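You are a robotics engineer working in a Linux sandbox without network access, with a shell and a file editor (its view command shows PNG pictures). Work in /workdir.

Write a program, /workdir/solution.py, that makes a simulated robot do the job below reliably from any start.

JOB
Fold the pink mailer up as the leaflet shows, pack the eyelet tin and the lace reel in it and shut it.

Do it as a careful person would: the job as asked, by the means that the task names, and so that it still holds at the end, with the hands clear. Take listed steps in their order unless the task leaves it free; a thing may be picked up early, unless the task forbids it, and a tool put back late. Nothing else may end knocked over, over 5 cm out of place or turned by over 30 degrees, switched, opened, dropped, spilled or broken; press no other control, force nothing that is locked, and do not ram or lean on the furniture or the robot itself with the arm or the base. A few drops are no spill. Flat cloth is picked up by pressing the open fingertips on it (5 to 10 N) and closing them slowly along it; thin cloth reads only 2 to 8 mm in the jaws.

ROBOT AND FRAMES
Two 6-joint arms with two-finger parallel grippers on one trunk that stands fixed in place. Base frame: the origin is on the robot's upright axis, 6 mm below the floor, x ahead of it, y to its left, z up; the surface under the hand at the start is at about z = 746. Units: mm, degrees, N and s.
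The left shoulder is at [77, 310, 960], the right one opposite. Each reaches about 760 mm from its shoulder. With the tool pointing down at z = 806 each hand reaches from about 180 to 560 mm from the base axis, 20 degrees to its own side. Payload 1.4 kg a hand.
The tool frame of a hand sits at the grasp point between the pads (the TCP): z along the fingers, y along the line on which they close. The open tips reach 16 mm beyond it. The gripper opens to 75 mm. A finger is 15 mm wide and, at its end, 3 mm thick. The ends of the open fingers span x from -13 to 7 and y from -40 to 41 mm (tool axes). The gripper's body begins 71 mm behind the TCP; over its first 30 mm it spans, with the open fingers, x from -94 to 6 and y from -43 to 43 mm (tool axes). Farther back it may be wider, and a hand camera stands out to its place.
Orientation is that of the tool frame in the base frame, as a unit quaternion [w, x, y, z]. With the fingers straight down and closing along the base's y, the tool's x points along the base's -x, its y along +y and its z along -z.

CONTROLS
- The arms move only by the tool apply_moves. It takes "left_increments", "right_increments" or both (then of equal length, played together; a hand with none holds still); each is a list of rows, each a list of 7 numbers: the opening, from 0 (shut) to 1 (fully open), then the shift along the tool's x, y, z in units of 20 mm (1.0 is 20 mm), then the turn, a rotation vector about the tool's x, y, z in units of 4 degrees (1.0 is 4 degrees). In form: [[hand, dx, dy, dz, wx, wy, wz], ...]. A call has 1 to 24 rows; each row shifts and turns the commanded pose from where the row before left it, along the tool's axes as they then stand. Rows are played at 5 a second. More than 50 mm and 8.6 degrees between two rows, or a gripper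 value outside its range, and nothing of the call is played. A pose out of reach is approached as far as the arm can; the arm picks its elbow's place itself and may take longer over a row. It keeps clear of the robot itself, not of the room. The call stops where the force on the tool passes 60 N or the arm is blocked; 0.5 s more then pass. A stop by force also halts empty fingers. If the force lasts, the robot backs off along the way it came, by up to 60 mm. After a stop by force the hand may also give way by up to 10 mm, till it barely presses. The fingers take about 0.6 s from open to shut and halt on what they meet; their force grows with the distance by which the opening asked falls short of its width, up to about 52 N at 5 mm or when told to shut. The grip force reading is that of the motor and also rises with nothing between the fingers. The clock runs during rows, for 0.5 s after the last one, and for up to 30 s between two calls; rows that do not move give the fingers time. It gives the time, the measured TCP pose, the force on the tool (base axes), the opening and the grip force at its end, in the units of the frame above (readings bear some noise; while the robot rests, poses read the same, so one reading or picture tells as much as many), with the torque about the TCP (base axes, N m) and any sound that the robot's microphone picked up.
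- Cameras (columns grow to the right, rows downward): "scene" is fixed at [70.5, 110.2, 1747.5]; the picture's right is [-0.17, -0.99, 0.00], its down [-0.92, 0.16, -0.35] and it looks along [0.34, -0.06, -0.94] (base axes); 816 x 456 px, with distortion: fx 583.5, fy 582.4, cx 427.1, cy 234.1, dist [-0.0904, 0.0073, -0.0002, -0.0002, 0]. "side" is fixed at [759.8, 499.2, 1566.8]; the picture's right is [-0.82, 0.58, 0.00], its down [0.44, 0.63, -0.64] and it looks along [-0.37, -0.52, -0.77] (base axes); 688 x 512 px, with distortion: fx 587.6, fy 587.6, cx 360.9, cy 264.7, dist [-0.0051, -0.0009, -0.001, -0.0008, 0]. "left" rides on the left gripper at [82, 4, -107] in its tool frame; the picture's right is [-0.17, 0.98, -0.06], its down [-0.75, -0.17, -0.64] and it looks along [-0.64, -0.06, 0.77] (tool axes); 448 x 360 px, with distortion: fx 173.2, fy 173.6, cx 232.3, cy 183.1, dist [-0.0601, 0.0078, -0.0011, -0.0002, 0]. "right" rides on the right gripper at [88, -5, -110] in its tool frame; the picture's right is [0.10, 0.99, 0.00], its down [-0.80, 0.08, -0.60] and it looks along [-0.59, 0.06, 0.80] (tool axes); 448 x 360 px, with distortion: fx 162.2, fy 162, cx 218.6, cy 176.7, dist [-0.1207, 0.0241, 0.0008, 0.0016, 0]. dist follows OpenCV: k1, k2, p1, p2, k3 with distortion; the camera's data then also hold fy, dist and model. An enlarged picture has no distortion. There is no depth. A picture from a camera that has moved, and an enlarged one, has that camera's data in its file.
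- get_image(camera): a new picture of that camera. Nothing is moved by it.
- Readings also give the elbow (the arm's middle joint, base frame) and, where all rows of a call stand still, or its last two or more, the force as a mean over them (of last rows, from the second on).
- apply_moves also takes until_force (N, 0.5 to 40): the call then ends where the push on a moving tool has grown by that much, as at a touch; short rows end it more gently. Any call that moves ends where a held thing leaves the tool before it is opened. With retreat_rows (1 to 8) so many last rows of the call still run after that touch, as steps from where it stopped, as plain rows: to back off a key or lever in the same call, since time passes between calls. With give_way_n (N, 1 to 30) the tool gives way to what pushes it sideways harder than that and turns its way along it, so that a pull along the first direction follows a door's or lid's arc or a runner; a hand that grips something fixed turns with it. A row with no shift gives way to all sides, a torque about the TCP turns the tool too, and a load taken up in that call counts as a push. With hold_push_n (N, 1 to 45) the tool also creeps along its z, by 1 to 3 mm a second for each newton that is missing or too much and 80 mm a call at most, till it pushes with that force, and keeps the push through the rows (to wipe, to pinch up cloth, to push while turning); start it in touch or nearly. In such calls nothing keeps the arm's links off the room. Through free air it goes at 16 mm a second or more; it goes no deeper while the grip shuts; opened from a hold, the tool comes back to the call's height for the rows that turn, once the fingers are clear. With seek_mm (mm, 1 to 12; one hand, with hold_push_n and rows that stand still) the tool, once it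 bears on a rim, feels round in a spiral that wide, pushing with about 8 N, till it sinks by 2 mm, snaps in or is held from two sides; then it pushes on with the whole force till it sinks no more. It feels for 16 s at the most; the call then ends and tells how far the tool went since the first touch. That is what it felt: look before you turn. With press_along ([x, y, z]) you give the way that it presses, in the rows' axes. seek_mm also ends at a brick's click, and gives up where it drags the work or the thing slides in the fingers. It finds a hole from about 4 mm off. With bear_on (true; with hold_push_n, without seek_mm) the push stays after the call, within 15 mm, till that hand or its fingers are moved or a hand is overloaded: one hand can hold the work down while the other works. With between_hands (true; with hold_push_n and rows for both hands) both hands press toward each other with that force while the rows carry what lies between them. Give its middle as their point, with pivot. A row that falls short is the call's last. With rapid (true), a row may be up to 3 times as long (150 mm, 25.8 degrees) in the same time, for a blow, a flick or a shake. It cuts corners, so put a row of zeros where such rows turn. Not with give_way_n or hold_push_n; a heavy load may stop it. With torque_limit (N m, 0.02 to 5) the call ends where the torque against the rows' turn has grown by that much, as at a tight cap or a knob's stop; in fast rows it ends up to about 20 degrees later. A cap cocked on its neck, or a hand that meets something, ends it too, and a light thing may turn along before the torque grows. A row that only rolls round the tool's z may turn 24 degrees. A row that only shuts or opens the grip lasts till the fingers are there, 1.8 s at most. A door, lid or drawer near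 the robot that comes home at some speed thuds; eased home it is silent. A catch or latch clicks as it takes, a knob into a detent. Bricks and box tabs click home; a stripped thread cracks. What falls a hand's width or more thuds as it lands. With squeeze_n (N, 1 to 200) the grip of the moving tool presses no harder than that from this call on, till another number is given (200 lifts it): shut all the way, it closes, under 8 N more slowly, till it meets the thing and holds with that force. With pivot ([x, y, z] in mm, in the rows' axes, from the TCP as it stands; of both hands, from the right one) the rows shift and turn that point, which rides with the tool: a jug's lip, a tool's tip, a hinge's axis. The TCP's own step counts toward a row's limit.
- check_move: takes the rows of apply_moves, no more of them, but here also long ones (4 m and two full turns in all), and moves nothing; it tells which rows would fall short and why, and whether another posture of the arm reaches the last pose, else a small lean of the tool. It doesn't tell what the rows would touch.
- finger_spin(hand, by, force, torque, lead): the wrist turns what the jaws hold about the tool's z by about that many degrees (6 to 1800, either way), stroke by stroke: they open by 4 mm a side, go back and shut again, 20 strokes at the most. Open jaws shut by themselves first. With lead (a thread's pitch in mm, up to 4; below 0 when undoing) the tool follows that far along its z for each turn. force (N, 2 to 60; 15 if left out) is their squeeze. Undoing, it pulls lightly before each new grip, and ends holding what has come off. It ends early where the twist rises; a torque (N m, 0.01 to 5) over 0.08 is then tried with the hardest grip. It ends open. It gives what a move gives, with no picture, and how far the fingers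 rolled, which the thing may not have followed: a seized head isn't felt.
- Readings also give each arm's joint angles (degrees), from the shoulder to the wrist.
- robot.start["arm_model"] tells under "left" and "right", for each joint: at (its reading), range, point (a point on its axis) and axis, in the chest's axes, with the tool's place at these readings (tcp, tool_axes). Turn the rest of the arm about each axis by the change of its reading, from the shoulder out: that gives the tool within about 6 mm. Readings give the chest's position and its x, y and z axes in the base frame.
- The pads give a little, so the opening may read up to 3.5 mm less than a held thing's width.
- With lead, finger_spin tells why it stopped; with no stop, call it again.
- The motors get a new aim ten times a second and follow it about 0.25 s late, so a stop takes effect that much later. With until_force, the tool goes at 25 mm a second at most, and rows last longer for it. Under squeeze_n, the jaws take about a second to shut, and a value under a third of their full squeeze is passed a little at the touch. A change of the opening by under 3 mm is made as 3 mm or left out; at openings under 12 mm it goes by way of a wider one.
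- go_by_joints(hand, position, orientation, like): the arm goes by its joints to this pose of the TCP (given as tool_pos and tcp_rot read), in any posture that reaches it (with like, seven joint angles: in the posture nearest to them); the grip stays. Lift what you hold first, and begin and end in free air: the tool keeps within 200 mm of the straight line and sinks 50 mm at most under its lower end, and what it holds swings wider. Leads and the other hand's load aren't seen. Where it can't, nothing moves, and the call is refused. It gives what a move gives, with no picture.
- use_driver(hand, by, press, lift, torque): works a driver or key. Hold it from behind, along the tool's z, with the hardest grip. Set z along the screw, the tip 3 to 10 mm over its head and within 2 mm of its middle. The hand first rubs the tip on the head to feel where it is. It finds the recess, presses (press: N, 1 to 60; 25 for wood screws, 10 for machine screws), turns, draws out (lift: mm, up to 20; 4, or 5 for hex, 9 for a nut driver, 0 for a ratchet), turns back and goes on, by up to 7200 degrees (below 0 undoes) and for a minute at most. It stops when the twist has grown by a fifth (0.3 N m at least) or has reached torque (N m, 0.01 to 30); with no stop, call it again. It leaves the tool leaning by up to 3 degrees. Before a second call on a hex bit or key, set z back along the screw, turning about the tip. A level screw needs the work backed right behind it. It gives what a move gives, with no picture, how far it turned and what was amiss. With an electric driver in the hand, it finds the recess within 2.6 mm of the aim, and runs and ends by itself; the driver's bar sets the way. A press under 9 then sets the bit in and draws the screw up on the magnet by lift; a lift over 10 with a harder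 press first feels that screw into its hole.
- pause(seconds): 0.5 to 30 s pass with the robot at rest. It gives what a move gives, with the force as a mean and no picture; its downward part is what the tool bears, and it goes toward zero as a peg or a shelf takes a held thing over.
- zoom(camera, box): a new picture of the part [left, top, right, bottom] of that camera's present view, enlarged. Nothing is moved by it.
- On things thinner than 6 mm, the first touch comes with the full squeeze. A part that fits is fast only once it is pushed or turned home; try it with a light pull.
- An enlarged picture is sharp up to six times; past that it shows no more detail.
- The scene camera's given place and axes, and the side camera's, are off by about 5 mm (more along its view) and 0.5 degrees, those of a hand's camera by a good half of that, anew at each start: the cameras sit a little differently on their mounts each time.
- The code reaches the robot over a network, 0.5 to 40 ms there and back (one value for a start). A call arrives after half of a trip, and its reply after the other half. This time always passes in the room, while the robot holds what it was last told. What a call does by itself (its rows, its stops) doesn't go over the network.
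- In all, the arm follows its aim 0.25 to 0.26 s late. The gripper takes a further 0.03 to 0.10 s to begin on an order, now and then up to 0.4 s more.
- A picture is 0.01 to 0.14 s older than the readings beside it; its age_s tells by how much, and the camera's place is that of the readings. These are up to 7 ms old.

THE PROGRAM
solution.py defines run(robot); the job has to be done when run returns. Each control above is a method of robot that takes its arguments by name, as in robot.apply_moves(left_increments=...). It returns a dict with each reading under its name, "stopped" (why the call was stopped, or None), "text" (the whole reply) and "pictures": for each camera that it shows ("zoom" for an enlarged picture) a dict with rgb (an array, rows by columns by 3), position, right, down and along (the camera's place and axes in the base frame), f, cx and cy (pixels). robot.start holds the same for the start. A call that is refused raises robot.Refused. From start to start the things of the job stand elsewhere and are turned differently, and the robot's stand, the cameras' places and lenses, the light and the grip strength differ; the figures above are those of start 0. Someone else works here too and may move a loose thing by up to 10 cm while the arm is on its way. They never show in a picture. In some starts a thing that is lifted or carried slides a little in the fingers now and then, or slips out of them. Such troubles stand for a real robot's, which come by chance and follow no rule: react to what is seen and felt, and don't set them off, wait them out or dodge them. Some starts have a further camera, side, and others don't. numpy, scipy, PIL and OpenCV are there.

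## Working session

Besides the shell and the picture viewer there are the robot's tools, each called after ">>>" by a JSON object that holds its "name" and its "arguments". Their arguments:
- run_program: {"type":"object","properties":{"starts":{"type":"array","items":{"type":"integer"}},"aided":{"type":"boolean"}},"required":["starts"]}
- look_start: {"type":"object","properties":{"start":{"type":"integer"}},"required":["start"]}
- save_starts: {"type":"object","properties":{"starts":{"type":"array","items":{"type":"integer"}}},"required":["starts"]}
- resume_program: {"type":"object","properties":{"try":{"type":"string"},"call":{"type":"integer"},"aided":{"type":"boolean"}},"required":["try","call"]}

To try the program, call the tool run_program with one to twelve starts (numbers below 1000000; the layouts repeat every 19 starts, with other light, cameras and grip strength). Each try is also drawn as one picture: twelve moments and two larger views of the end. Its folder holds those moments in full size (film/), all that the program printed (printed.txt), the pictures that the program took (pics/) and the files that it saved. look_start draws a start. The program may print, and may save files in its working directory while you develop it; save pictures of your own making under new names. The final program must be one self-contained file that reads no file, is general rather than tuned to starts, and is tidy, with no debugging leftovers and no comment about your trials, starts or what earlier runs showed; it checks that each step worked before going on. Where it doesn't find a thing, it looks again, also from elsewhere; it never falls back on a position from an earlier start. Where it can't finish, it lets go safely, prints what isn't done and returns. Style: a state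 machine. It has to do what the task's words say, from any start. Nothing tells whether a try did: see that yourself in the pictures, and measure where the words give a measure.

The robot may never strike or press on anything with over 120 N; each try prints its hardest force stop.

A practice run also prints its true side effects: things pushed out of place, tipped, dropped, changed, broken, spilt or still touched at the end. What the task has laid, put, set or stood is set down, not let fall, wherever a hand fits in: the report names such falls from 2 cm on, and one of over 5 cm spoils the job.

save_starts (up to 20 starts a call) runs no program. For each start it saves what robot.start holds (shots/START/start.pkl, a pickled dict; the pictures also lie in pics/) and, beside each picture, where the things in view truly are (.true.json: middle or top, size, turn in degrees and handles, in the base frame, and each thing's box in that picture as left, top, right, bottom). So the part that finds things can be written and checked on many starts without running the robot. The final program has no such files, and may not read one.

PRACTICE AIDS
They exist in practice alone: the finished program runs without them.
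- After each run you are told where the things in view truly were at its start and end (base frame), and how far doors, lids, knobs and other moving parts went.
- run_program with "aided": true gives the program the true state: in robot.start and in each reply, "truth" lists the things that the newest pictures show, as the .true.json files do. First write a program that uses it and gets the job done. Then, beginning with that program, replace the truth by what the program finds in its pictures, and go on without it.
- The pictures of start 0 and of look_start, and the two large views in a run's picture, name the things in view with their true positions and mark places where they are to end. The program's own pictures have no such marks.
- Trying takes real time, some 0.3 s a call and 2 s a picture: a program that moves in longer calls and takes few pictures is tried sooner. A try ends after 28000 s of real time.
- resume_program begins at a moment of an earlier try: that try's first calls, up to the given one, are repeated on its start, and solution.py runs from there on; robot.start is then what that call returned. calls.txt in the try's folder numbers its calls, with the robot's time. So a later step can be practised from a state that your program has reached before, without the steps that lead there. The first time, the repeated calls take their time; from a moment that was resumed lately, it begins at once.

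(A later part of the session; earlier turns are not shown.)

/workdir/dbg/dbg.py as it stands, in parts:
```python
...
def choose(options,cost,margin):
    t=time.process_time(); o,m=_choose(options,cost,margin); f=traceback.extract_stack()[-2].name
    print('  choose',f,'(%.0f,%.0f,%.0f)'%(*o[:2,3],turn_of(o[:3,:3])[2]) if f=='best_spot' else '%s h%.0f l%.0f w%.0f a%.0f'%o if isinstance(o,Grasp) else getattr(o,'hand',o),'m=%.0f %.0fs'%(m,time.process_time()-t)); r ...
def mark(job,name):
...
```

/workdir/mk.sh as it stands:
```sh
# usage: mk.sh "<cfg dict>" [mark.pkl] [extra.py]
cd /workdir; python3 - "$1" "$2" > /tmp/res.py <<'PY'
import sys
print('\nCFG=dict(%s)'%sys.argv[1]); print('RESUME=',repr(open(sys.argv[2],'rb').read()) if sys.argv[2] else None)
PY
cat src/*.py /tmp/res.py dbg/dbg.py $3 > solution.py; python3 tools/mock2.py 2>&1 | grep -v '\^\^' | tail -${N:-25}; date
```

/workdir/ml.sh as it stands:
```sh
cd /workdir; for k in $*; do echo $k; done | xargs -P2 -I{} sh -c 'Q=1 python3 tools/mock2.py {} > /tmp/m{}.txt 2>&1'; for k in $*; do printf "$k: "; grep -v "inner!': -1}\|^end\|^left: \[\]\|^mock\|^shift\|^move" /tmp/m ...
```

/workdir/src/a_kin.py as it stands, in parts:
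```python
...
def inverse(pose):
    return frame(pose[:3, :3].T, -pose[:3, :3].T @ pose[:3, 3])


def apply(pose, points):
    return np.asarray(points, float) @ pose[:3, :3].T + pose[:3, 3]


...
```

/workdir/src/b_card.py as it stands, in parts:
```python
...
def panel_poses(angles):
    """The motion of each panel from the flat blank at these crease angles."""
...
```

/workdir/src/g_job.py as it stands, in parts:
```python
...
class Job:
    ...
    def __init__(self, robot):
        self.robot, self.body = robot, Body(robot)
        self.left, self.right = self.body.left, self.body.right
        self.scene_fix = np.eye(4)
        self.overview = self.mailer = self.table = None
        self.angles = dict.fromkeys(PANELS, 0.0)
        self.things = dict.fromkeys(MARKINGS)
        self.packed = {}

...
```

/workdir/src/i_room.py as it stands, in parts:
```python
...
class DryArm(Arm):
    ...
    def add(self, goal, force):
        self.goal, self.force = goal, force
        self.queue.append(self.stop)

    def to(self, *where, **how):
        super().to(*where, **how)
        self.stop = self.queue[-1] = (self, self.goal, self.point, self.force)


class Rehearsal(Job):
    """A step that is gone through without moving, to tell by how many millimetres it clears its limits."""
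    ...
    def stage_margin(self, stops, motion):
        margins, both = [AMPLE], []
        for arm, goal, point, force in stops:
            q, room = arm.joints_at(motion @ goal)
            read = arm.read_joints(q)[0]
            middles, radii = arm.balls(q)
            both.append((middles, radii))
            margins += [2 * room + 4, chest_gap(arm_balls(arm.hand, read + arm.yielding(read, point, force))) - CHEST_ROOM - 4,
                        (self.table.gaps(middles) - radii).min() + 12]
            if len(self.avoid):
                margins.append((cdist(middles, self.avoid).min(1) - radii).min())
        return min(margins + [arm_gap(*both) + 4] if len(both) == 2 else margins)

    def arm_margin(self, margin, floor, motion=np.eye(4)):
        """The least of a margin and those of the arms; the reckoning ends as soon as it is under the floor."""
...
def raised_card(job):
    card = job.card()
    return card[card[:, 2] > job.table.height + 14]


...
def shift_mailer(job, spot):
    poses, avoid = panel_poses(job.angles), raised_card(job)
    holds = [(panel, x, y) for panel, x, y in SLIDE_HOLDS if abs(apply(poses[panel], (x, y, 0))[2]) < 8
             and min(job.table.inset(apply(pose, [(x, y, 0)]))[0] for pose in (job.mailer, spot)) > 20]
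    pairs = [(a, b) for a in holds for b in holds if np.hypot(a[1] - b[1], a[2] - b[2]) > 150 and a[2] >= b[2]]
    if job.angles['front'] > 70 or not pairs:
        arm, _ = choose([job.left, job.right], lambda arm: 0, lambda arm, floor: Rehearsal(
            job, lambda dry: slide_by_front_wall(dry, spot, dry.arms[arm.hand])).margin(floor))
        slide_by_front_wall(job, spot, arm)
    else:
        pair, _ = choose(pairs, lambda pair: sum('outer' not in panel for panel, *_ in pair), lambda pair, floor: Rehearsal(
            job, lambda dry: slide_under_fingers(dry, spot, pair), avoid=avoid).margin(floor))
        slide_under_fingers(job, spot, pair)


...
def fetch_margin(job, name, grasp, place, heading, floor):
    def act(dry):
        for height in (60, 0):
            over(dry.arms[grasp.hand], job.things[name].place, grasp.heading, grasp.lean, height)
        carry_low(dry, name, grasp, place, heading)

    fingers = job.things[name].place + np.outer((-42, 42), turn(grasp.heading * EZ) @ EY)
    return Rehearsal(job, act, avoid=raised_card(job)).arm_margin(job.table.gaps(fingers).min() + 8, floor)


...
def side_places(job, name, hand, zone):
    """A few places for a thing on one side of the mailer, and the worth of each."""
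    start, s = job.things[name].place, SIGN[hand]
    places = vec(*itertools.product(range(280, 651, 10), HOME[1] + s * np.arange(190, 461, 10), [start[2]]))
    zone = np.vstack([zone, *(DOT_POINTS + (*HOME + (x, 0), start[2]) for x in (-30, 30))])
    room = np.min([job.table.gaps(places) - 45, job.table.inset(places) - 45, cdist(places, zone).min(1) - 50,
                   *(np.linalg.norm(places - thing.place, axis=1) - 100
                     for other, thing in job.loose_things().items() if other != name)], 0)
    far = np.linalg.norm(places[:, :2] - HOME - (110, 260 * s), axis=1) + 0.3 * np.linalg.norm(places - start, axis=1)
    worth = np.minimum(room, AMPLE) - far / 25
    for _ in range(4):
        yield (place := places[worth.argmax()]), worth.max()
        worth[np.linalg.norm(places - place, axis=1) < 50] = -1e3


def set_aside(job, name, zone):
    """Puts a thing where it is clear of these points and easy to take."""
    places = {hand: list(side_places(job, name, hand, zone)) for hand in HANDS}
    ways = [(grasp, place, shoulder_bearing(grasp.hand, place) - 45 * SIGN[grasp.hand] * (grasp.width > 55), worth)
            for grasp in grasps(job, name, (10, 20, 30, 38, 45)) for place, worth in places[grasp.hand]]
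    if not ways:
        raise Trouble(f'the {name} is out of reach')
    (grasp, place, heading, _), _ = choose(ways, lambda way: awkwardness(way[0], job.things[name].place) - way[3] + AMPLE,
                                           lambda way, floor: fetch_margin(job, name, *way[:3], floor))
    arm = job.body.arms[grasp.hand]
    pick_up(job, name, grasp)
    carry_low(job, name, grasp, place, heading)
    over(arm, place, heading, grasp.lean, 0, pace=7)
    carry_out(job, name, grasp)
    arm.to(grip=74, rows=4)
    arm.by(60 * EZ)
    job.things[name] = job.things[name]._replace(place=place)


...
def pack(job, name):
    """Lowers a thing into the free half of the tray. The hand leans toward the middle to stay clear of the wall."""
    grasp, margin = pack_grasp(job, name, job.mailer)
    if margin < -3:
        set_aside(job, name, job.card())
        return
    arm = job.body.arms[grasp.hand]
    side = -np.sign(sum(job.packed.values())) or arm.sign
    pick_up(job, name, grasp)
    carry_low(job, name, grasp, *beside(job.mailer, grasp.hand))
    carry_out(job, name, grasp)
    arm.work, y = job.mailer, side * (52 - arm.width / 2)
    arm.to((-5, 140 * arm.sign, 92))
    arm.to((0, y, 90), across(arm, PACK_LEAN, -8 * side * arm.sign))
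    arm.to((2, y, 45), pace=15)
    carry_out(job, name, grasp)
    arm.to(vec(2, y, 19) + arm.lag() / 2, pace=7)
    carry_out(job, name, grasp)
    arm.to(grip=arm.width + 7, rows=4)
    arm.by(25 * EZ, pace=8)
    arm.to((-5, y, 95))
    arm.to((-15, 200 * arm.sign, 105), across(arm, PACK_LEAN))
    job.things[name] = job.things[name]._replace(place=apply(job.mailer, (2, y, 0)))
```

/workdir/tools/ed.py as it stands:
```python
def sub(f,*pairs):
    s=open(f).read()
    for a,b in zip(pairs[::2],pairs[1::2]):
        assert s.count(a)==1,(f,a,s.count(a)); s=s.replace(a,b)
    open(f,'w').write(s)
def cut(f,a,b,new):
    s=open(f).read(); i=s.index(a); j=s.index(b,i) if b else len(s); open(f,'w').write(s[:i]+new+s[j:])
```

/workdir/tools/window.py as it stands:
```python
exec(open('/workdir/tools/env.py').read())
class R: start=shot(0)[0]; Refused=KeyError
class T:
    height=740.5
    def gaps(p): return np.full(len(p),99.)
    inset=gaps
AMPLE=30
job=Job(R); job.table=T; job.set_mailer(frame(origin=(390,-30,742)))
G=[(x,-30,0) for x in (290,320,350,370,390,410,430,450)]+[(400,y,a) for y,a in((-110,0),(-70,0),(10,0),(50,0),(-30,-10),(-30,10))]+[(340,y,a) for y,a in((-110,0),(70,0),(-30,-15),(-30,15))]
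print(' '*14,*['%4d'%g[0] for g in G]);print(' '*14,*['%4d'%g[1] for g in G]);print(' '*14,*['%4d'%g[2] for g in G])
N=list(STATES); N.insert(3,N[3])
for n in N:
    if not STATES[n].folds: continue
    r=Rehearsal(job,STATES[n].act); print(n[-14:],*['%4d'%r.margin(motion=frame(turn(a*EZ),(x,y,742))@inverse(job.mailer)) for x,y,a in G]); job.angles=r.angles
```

```bash
cd /workdir; python3 - <<'E'
exec(open('/workdir/tools/ed.py').read())
sub('src/i_room.py',"(self, self.goal, self.point, self.force)","(self, self.goal, self.point, self.force, self.work)","for arm, goal, point, force in stops:","for arm, goal, point, force, work in stops:","cdist(middles, self.avoid)","cdist(middles, apply(work, self.avoid))",
"panel_poses(job.angles), raised_card(job)","panel_poses(job.angles), apply(inverse(job.mailer), raised_card(job))",
"    return Rehearsal(job, act, avoid=raised_card(job)).arm_margin(job.table.gaps(fingers).min() + 8, floor)","""    margin = min(job.table.gaps(fingers).min() + 8, job.table.gaps(np.linspace(job.things[name].place, place, 30)).min() / 2 + 5)
    return Rehearsal(job, act, avoid=raised_card(job)).arm_margin(margin, floor)""")
sub('dbg/dbg.py',"else getattr(o,'hand',o)","else '%s h%.0f l%.0f w%.0f a%.0f'%o[0]+' to %s %.0f'%(o[1][:2],o[3]) if f=='set_aside' else getattr(o,'hand',o)")
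E
N=1 sh mk.sh "trace=['aside','shift','pack'],cams=('own','side'),zoom=(170,(30,0,30))"; sh ml.sh 3 6 9 7; cat s.sh t.sh p.sh
```

```text
mock time 674
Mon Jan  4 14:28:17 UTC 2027
3: (340,-50,0);set_aside right h57 l45 w60 a0 to [ 500. -290.] 5 m=-5;  warn set_aside:1728 pick_up:1688 {r room: 3};(340,-50,0);shift;(410,-110,-5) 7s;shift;pack_grasp right h-13 l35 w42 a20 m=8;pack_grasp right h-3 l35 w49 a0;(390,-30,0);shift;
6: (370,30,-15);set_aside left h24 l45 w42 a0 to [630. 330.] -7;(370,30,-15);shift m=-0;  warn shift_mailer:1615 slide_under_fingers:1581 {r room: 3};(410,-30,-5);shift;pack_grasp left h24 l35 w42 a0;pack_grasp left h15 l35 w49 a0;
9: (340,-50,0);set_aside right h96 l30 w42 a0 to [ 610. -340.] 1;(340,-50,0);shift;(420,-90,0);shift;pack_grasp right h-64 l35 w42 a20 m=4;pack_grasp right h-15 l35 w49 a0;(390,-30,0);shift;
7: (320,-10,15) 6s;set_aside left h-57 l30 w42 a0 to [550. 180.] 6;(320,-10,15) 6s;shift m=8;(420,-10,0);shift;  warn lift_side_wall:1328 {l clutter: 0};pack_grasp left h-57 l35 w42 a0;pack_grasp right h-81 l35 w49 a0 m=8;(390,-30,0);shift;
# usage: s.sh runprefix : brief summary of each try
cd /workdir; for d in runs/$1*/; do echo "## $d"; grep -E "^MARK|== look|TROUBLE|TEXT|^[a-zN].*: |^W |^fit|^The " $d/log.txt | sed -E 's/[lr][fb]e=(8[7-9]|9[0-2])\b ?//g; s/([lr]o|front|back)=(89|90|91)\b ?//g; s/[lr]t=8[0-9]\b [lr]i=9[0-9]\b ?//g; s/ +/ /g; s/ t=[0-9]+$//' | cut -c1-260 | awk '/^MARK/{printf "\n%s",substr($0,6);next}{sub(/ == look [0-9]+/," =>");printf " %s",$0}END{print ""}'; tail -3 $d/printed.txt; done; date
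# usage: t.sh try from to : trace between two marks
cd /workdir; sed -n "/^MARK $2 /,/^MARK $3 /p" runs/$1/log.txt | cut -c1-220 | sed -E 's/[lr][fb]e=(8[7-9]|9[0-2])\b ?//g; s/([lr]o|front|back)=(89|90|91)\b ?//g; s/[lr]t=(79|8[0-7])\b [lr]i=(9[3-9]|100)\b ?//g; s/ +/ /g; s/\.0\b//g; s/\. / /g'
# usage: p.sh dir cols w pattern first count
cd /workdir; python3 tools/mont.py v/m.png $2 $3 $(ls runs/$1*/pics/*.png | grep -E "$4" | tail -n $5 | head -n ${6:-99})
```

```bash
cd /workdir; sed -i 's|place, 30)).min() / 2 + 5)|place, 30)).min() + 30)|' src/i_room.py; cat > s.sh <<'E'
# usage: s.sh runprefix : brief summary of each try
cd /workdir; for d in runs/$1*/; do echo "## $d"; grep -E "^MARK|^  see|^  thing|^  choose|TROUBLE|TEXT|^[a-zN].*: |^W |^The " $d/log.txt | grep -v "${2:-zzzz}" | sed -E "s/ +/ /g; s/ t=[0-9]+$//; s/ the / /g; s/\. / /g; s/\.\]/]/g; s/ m=10//; s/ [0-9]s$//; s/choose //; s/'//g; s/left/L/g; s/right/R/g; s/see [0-9]+/=>/" | cut -c1-260 | awk '/^MARK/{printf "\n%s",substr($0,6);next}{printf "%s",$0}END{print ""}'; tail -3 $d/printed.txt; done; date
E
N=1 sh mk.sh "trace=['aside','shift','pack'],cams=('own','side'),zoom=(170,(30,0,30))"; sh ml.sh 3 6
```

```text
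mock time 569
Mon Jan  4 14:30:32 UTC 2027
3: (340,-50,0);set_aside left h-23 l30 w42 a10 to [610. 230.] -7;(340,-50,0);shift;(410,-110,-5) 6s;shift;pack_grasp left h-33 l35 w42 a0 m=-4;set_aside left h-33 l30 w42 a0 to [610. 230.] -5;pack_grasp left h-33 l35 w42 a0 m=-4;set_aside left h-33 l30 w42 a0 to [610. 230.] -5;pack_grasp left h-33 l35 w42 a0 m=-4;set_aside left h-33 l30 w42 a0 to [610. 230.] -5;pack_grasp left h-33 l35 w42 a0 m=-4;set_aside left h-33 l30 w42 a0 to [610. 230.] -5;pack_grasp left h-33 l35 w42 a0 m=-4;set_aside left h-33 l30 w42 a0 to [610. 230.] -5;pack_grasp left h-33 l35 w42 a0 m=-4;set_aside left h-33 l30 w42 a0 to [610. 230.] -5;pack_grasp left h-33 l35 w42 a0 m=-4;set_aside left h-33 l30 w42 a0 to [610. 230.] -5;Not done: pack the eyelet tin, pack the lace reel, fold the left wing, fold the right wing, crease the tuck flap, shut the lid;left: [pack the eyelet tin] ;
6: (370,30,-15);set_aside left h24 l45 w42 a0 to [630. 330.] -7;(370,30,-15);shift m=-0;  warn shift_mailer:1615 slide_under_fingers:1581 {r room: 3};(410,-30,-5);shift;pack_grasp left h24 l35 w42 a0;pack_grasp left h15 l35 w49 a0;
```

```bash
cd /workdir; python3 - <<'E'
exec(open('/workdir/tools/ed.py').read())
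sub('src/i_room.py',"""    margin = min(job.table.gaps(fingers).min() + 8, job.table.gaps(np.linspace(job.things[name].place, place, 30)).min() + 30)
    return Rehearsal(job, act, avoid=raised_card(job)).arm_margin(margin, floor)""","""    return Rehearsal(job, act, avoid=raised_card(job)).arm_margin(job.table.gaps(fingers).min() + 8, floor)""",
"""        yield (place := places[worth.argmax()]), worth.max()
""","""        place = places[worth.argmax()]
        yield place, worth.max() + min(job.table.gaps(np.linspace(start, place, 30)).min() + 30, 0)
""","    if margin < -3:\n","    if grasp is None or margin < -3 and name not in job.moved_aside:\n",
"    job.things[name] = job.things[name]._replace(place=place)\n","    job.things[name] = job.things[name]._replace(place=place, yaw=heading + 90 * (grasp.width > 55))\n    job.moved_aside.add(name)\n")
sub('src/g_job.py',"self.packed = {}","self.packed, self.moved_aside = {}, set()")
E
N=1 sh mk.sh "trace=['aside','shift','pack'],cams=('own','side'),zoom=(170,(30,0,30))"; sh ml.sh 3 4
```

```text
mock time 671
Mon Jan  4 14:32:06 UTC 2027
3: (340,-50,0);set_aside left h-23 l30 w42 a10 to [610. 230.] -7;(340,-50,0);shift;(410,-110,-5) 6s;shift;pack_grasp left h-7 l35 w42 a0;pack_grasp right h-3 l35 w49 a0;(390,-30,0);shift;
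4: (360,-30,0) m=9;set_aside right h10 l30 w49 a0 to [ 510. -280.] 8;(360,-30,0) m=9;shift;(420,-30,0);shift;pack_grasp None m=-inf;set_aside left h40 l45 w42 a20 to [530. 180.] 5;pack_grasp left h-14 l35 w42 a0;pack_grasp right h3 l35 w49 a0;(390,-30,0);shift;
```

>>> {"name": "run_program", "arguments": {"starts": [95,4,7,9], "aided": true}}

```text
start 95: the program ran to its end; ended at 849 s after 525 calls; force stops 0; side effects: none; picture: runs/070_start95/film.png
truly, at the start (base frame, mm): pink mailer middle [334.0, -16.0, 748.0], turned -101.0 degrees; eyelet tin middle [511.0, 215.0, 754.0], turned -42.0 degrees; pink mailer inside top [338.0, -17.0, 749.0], turned -101.0 degrees; lace reel middle [435.0, -224.0, 755.0], turned 5.0 degrees; spacer strip middle [227.0, 436.0, 759.0], turned 12.0 degrees; spacer strip middle [240.0, 534.0, 759.0], turned -12.0 degrees; board rest middle [239.0, 494.0, 752.0], turned -6.0 degrees; spacer strip middle [237.0, 389.0, 759.0], turned 12.0 degrees; spacer strip middle [178.0, 485.0, 755.0], turned -26.0 degrees; book back board middle [359.0, 513.0, 769.0], turned -78.0 degrees; spacer strip middle [197.0, 577.0, 756.0], turned 12.0 degrees; book page middle [276.0, 301.0, 760.0], turned -78.0 degrees; book page middle [356.0, 318.0, 760.0], turned -78.0 degrees; board rest middle [316.0, 310.0, 751.0], turned -78.0 degrees; yellow baby t-shirt middle [488.0, -456.0, 768.0], its own corners (two of the hem, then the upper outer ends) [[445.0, -546.0, 748.0], [491.0, -521.0, 768.0], [596.0, -514.0, 749.0], [432.0, -373.0, 747.0]], the middle of its top edge [579.0, -466.0, 754.0], 26% lying open; thumb nut middle [421.0, 359.0, 752.0], turned 143.0 degrees
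truly, at the end (base frame, mm): pink mailer middle [338.0, -18.0, 748.0], turned -100.0 degrees; eyelet tin middle [511.0, 215.0, 754.0], turned -42.0 degrees; pink mailer inside top [342.0, -19.0, 749.0], turned -100.0 degrees; lace reel middle [503.0, -290.0, 755.0], turned -6.0 degrees; pink mailer left inner wall middle [370.0, 155.0, 748.0], turned to -0.0 degrees (shut 90.0, open 0.0); book page middle [356.0, 318.0, 760.0], turned -78.0 degrees; pink mailer right inner wall middle [306.0, -191.0, 748.0], turned to -0.0 degrees (shut 90.0, open 0.0); board rest middle [316.0, 310.0, 751.0], turned -78.0 degrees; pink mailer right lid wing middle [452.0, -130.0, 817.0], turned to 0.1 degrees (shut 90.0, open 0.0); pink mailer left wall top middle [364.0, 123.0, 748.0], turned to 0.3 degrees (shut 90.0, open 0.0); book page middle [276.0, 301.0, 760.0], turned -78.0 degrees; pink mailer right wall top middle [312.0, -158.0, 748.0], turned to 0.2 degrees (shut 90.0, open 0.0); thumb nut middle [466.0, 308.0, 752.0], turned 102.0 degrees; pink mailer right back ear middle [381.0, -102.0, 783.0], turned to 90.6 degrees (shut 90.0, open 0.0); pink mailer left outer wall middle [358.0, 89.0, 748.0], turned to 0.0 degrees (shut 90.0, open 0.0); thumb nut middle [421.0, 359.0, 752.0], turned 143.0 degrees
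truly, parts that move: pink mailer left inner wall turns from 90 (shut) to 0 (open) degrees: -0 at the start, -0 to -0 on the way, -0 at the end; pink mailer left wall top turns from 90 (shut) to 0 (open) degrees: -0 at the start, -0 to 0.3 on the way, 0.3 at the end; pink mailer left outer wall turns from 90 (shut) to 0 (open) degrees: -0 at the start, -0 to 0.9 on the way, 0 at the end; pink mailer left back ear turns from 90 (shut) to 0 (open) degrees: 0 at the start, 0 to 172 on the way, 102 at the end; pink mailer left front ear turns from 90 (shut) to 0 (open) degrees: -0 at the start, -0 to -0 on the way, -0 at the end; pink mailer left lid wing turns from 90 (shut) to 0 (open) degrees: 0 at the start, 0 to 0 on the way, 0 at the end; pink mailer back wall turns from 90 (shut) to 0 (open) degrees: -0 at the start, -0 to 80.4 on the way, 39.3 at the end; pink mailer lid turns from 90 (shut) to 0 (open) degrees: -0 at the start, -0.3 to 0.6 on the way, 0.5 at the end
left: ['stand the front wall up'] front=45 back=39 lbe=102 rbe=91

start 4: the program ran to its end; ended at 653 s after 436 calls; force stops 10, the hardest at 74 N; side effects: mailer front is still touched; picture: runs/070_start4/film.png
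truly, at the start (base frame, mm): pink mailer middle [436.0, -11.0, 743.0], turned -81.0 degrees; eyelet tin middle [687.0, 296.0, 750.0], turned -120.0 degrees; pink mailer inside top [440.0, -11.0, 745.0], turned -81.0 degrees; lace reel middle [616.0, -177.0, 751.0], turned -180.0 degrees; spacer strip middle [440.0, 521.0, 754.0], turned -3.0 degrees; spacer strip middle [437.0, 474.0, 744.0], turned -3.0 degrees; spacer strip middle [443.0, 569.0, 754.0], turned -3.0 degrees; yellow baby t-shirt middle [452.0, -408.0, 763.0], its own corners (two of the hem, then the upper outer ends) [[387.0, -483.0, 743.0], [438.0, -472.0, 763.0], [541.0, -493.0, 745.0], [421.0, -313.0, 743.0]], the middle of its top edge [537.0, -442.0, 750.0], 26% lying open; board rest middle [422.0, 603.0, 747.0], turned 20.0 degrees; book page middle [461.0, 335.0, 755.0], turned -114.0 degrees; spacer strip middle [446.0, 617.0, 753.0], turned -4.0 degrees; spacer strip middle [448.0, 665.0, 751.0], turned -4.0 degrees; board rest middle [502.0, 316.0, 746.0], turned -114.0 degrees; book page middle [543.0, 298.0, 755.0], turned -114.0 degrees; thumb nut middle [582.0, 389.0, 748.0], turned 45.0 degrees; book back board middle [587.0, 561.0, 765.0], turned -93.0 degrees
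truly, at the end (base frame, mm): pink mailer middle [249.0, -189.0, 742.0], turned -117.0 degrees; eyelet tin middle [687.0, 296.0, 750.0], turned -120.0 degrees; pink mailer inside top [253.0, -190.0, 744.0], turned -117.0 degrees; lace reel middle [507.0, -272.0, 751.0], turned 177.0 degrees; pink mailer right lid wing middle [328.0, -330.0, 809.0], turned to -0.0 degrees (shut 90.0, open 0.0); pink mailer tuck flap middle [421.0, -278.0, 855.0], turned to 0.0 degrees (shut 90.0, open 0.0); pink mailer lid middle [369.0, -251.0, 810.0], turned to -0.5 degrees (shut 90.0, open 0.0); pink mailer right back ear middle [267.0, -283.0, 777.0], turned to 88.9 degrees (shut 90.0, open 0.0); pink mailer back wall middle [314.0, -222.0, 762.0], turned to 36.5 degrees (shut 90.0, open 0.0); pink mailer left lid wing middle [409.0, -171.0, 811.0], turned to 0.0 degrees (shut 90.0, open 0.0); pink mailer left back ear middle [334.0, -153.0, 779.0], turned to 101.5 degrees (shut 90.0, open 0.0); pink mailer right outer wall middle [200.0, -286.0, 741.0], turned to -0.1 degrees (shut 90.0, open 0.0); yellow baby t-shirt middle [452.0, -408.0, 763.0], its own corners (two of the hem, then the upper outer ends) [[387.0, -483.0, 743.0], [438.0, -472.0, 763.0], [541.0, -493.0, 745.0], [421.0, -313.0, 743.0]], the middle of its top edge [537.0, -442.0, 750.0], 26% lying open; pink mailer right wall top middle [184.0, -316.0, 740.0], turned to 0.1 degrees (shut 90.0, open 0.0); pink mailer right inner wall middle [170.0, -345.0, 740.0], turned to -0.0 degrees (shut 90.0, open 0.0); pink mailer right front ear middle [151.0, -247.0, 766.0], turned to -0.8 degrees (shut 90.0, open 0.0)
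truly, parts that move: pink mailer left inner wall turns from 90 (shut) to 0 (open) degrees: -0 at the start, -0 to 0.4 on the way, 0.3 at the end; pink mailer right inner wall turns from 90 (shut) to 0 (open) degrees: -0 at the start, -0 to -0 on the way, -0 at the end; pink mailer left wall top turns from 90 (shut) to 0 (open) degrees: -0 at the start, -0 to 0.3 on the way, 0.2 at the end; pink mailer left outer wall turns from 90 (shut) to 0 (open) degrees: -0 at the start, -0.2 to 0.7 on the way, -0 at the end; pink mailer left back ear turns from 90 (shut) to 0 (open) degrees: 0 at the start, 0 to 172 on the way, 101.5 at the end; pink mailer left front ear turns from 90 (shut) to 0 (open) degrees: -0 at the start, -14 to -0 on the way, -1.5 at the end; pink mailer left lid wing turns from 90 (shut) to 0 (open) degrees: 0 at the start, 0 to 0.1 on the way, 0 at the end; pink mailer back wall turns from 90 (shut) to 0 (open) degrees: -0 at the start, -0 to 80.3 on the way, 36.5 at the end
left: ['fold the right front ear'] front=66 back=36 lbe=102 rbe=89

start 7: the program ran to its end; ended at 157 s after 146 calls; force stops 0; side effects: none; picture: runs/070_start7/film.png
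truly, at the start (base frame, mm): pink mailer middle [268.0, -76.0, 735.0], turned -128.0 degrees; eyelet tin middle [466.0, 153.0, 742.0], turned 123.0 degrees; pink mailer inside top [271.0, -79.0, 736.0], turned -128.0 degrees; lace reel middle [230.0, -335.0, 742.0], turned -101.0 degrees; spacer strip middle [310.0, 422.0, 745.0], turned -16.0 degrees; spacer strip middle [294.0, 454.0, 745.0], turned -15.0 degrees; board rest middle [309.0, 465.0, 738.0], turned -8.0 degrees; book back board middle [452.0, 444.0, 756.0], turned -98.0 degrees; spacer strip middle [295.0, 385.0, 745.0], turned -11.0 degrees; spacer strip middle [315.0, 531.0, 745.0], turned 7.0 degrees; thumb nut middle [437.0, 349.0, 739.0], turned 22.0 degrees; spacer strip middle [323.0, 560.0, 745.0], turned -8.0 degrees; book page middle [387.0, 262.0, 747.0], turned -98.0 degrees; board rest middle [340.0, 269.0, 738.0], turned -98.0 degrees; book page middle [294.0, 276.0, 747.0], turned -98.0 degrees; pink mailer right back ear middle [269.0, -200.0, 735.0], turned to 0.0 degrees (shut 90.0, open 0.0)
truly, at the end (base frame, mm): pink mailer middle [268.0, -76.0, 735.0], turned -128.0 degrees; eyelet tin middle [466.0, 153.0, 742.0], turned 123.0 degrees; pink mailer inside top [271.0, -79.0, 736.0], turned -128.0 degrees; lace reel middle [230.0, -335.0, 742.0], turned -101.0 degrees; pink mailer right outer wall middle [200.0, -162.0, 735.0], turned to -0.0 degrees (shut 90.0, open 0.0); pink mailer right wall top middle [179.0, -189.0, 735.0], turned to -0.0 degrees (shut 90.0, open 0.0); pink mailer right back ear middle [269.0, -200.0, 735.0], turned to 0.0 degrees (shut 90.0, open 0.0); pink mailer right inner wall middle [159.0, -214.0, 735.0], turned to -0.0 degrees (shut 90.0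, open 0.0); pink mailer right front ear middle [147.0, -104.0, 735.0], turned to -0.0 degrees (shut 90.0, open 0.0); pink mailer back wall middle [330.0, -126.0, 735.0], turned to -0.0 degrees (shut 90.0, open 0.0); pink mailer right lid wing middle [336.0, -244.0, 735.0], turned to 0.0 degrees (shut 90.0, open 0.0); pink mailer front wall middle [206.0, -27.0, 735.0], turned to 0.0 degrees (shut 90.0, open 0.0); pink mailer lid middle [391.0, -174.0, 735.0], turned to -0.0 degrees (shut 90.0, open 0.0); pink mailer left back ear middle [389.0, -49.0, 735.0], turned to 0.0 degrees (shut 90.0, open 0.0); pink mailer left outer wall middle [335.0, 9.0, 735.0], turned to -0.0 degrees (shut 90.0, open 0.0); pink mailer tuck flap middle [450.0, -220.0, 735.0], turned to -0.0 degrees (shut 90.0, open 0.0)
truly, parts that move: pink mailer right back ear turns from 90 (shut) to 0 (open) degrees: 0 at the start, 0 to 0 on the way, 0 at the end; pink mailer left inner wall turns from 90 (shut) to 0 (open) degrees: -0 at the start, -0 to -0 on the way, -0 at the end; pink mailer left wall top turns from 90 (shut) to 0 (open) degrees: -0 at the start, -0 to -0 on the way, -0 at the end; pink mailer left outer wall turns from 90 (shut) to 0 (open) degrees: -0 at the start, -0 to -0 on the way, -0 at the end; pink mailer left back ear turns from 90 (shut) to 0 (open) degrees: 0 at the start, 0 to 0 on the way, 0 at the end; pink mailer left front ear turns from 90 (shut) to 0 (open) degrees: -0 at the start, -0 to -0 on the way, -0 at the end; pink mailer left lid wing turns from 90 (shut) to 0 (open) degrees: 0 at the start, 0 to 0 on the way, 0 at the end; pink mailer back wall turns from 90 (shut) to 0 (open) degrees: -0 at the start, -0 to -0 on the way, -0 at the end
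left: ['find the blank']

start 9: the program ran to its end; ended at 762 s after 460 calls; force stops 0; side effects: none; picture: runs/070_start9/film.png
truly, at the start (base frame, mm): pink mailer middle [330.0, -178.0, 737.0], turned -107.0 degrees; eyelet tin middle [513.0, -26.0, 744.0], turned 96.0 degrees; pink mailer inside top [334.0, -179.0, 739.0], turned -107.0 degrees; lace reel middle [499.0, -405.0, 745.0], turned -115.0 degrees; board rest middle [364.0, 350.0, 741.0], turned -30.0 degrees; spacer strip middle [400.0, 349.0, 746.0], turned -11.0 degrees; spacer strip middle [409.0, 410.0, 747.0], turned 0.0 degrees; spacer strip middle [402.0, 312.0, 744.0], turned -24.0 degrees; spacer strip middle [418.0, 438.0, 747.0], turned -11.0 degrees; spacer strip middle [427.0, 482.0, 738.0], turned -11.0 degrees; book page middle [415.0, 206.0, 749.0], turned -120.0 degrees; pink mailer right outer wall middle [298.0, -282.0, 737.0], turned to -0.0 degrees (shut 90.0, open 0.0); pink mailer right wall top middle [288.0, -315.0, 737.0], turned to -0.0 degrees (shut 90.0, open 0.0); pink mailer right front ear middle [227.0, -247.0, 737.0], turned to -0.0 degrees (shut 90.0, open 0.0); pink mailer right inner wall middle [278.0, -346.0, 737.0], turned to -0.0 degrees (shut 90.0, open 0.0); pink mailer right back ear middle [376.0, -293.0, 737.0], turned to 0.0 degrees (shut 90.0, open 0.0)
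truly, at the end (base frame, mm): pink mailer middle [331.0, -69.0, 737.0], turned -95.0 degrees; eyelet tin middle [613.0, -328.0, 744.0], turned -3.0 degrees; pink mailer inside top [335.0, -70.0, 739.0], turned -95.0 degrees; lace reel middle [499.0, -405.0, 745.0], turned -115.0 degrees; book page middle [415.0, 206.0, 749.0], turned -120.0 degrees; pink mailer left inner wall middle [347.0, 106.0, 737.0], turned to 0.1 degrees (shut 90.0, open 0.0); board rest middle [453.0, 184.0, 741.0], turned -120.0 degrees; pink mailer right inner wall middle [314.0, -244.0, 738.0], turned to 0.0 degrees (shut 90.0, open 0.0); pink mailer left wall top middle [344.0, 73.0, 737.0], turned to 0.1 degrees (shut 90.0, open 0.0); book page middle [490.0, 163.0, 749.0], turned -120.0 degrees; pink mailer right wall top middle [317.0, -211.0, 737.0], turned to 0.5 degrees (shut 90.0, open 0.0); pink mailer left outer wall middle [341.0, 39.0, 737.0], turned to -0.0 degrees (shut 90.0, open 0.0); spacer strip middle [402.0, 312.0, 744.0], turned -24.0 degrees; pink mailer right outer wall middle [321.0, -178.0, 737.0], turned to 0.0 degrees (shut 90.0, open 0.0); pink mailer right back ear middle [399.0, -172.0, 737.0], turned to 0.1 degrees (shut 90.0, open 0.0); pink mailer left back ear middle [417.0, 19.0, 737.0], turned to 0.4 degrees (shut 90.0, open 0.0)
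truly, parts that move: pink mailer right outer wall turns from 90 (shut) to 0 (open) degrees: -0 at the start, -0 to -0 on the way, 0 at the end; pink mailer right wall top turns from 90 (shut) to 0 (open) degrees: -0 at the start, -0 to 0.5 on the way, 0.5 at the end; pink mailer right front ear turns from 90 (shut) to 0 (open) degrees: -0 at the start, -0 to 0.1 on the way, 0 at the end; pink mailer right inner wall turns from 90 (shut) to 0 (open) degrees: -0 at the start, -0 to -0 on the way, 0 at the end; pink mailer right back ear turns from 90 (shut) to 0 (open) degrees: 0 at the start, 0 to 0.2 on the way, 0.1 at the end; pink mailer left inner wall turns from 90 (shut) to 0 (open) degrees: -0 at the start, -0 to 0.2 on the way, 0.1 at the end; pink mailer left wall top turns from 90 (shut) to 0 (open) degrees: -0 at the start, -0.1 to 0.2 on the way, 0.1 at the end; pink mailer left outer wall turns from 90 (shut) to 0 (open) degrees: -0 at the start, -0.1 to -0 on the way, -0 at the end
left: ['fold the left back ear']
```

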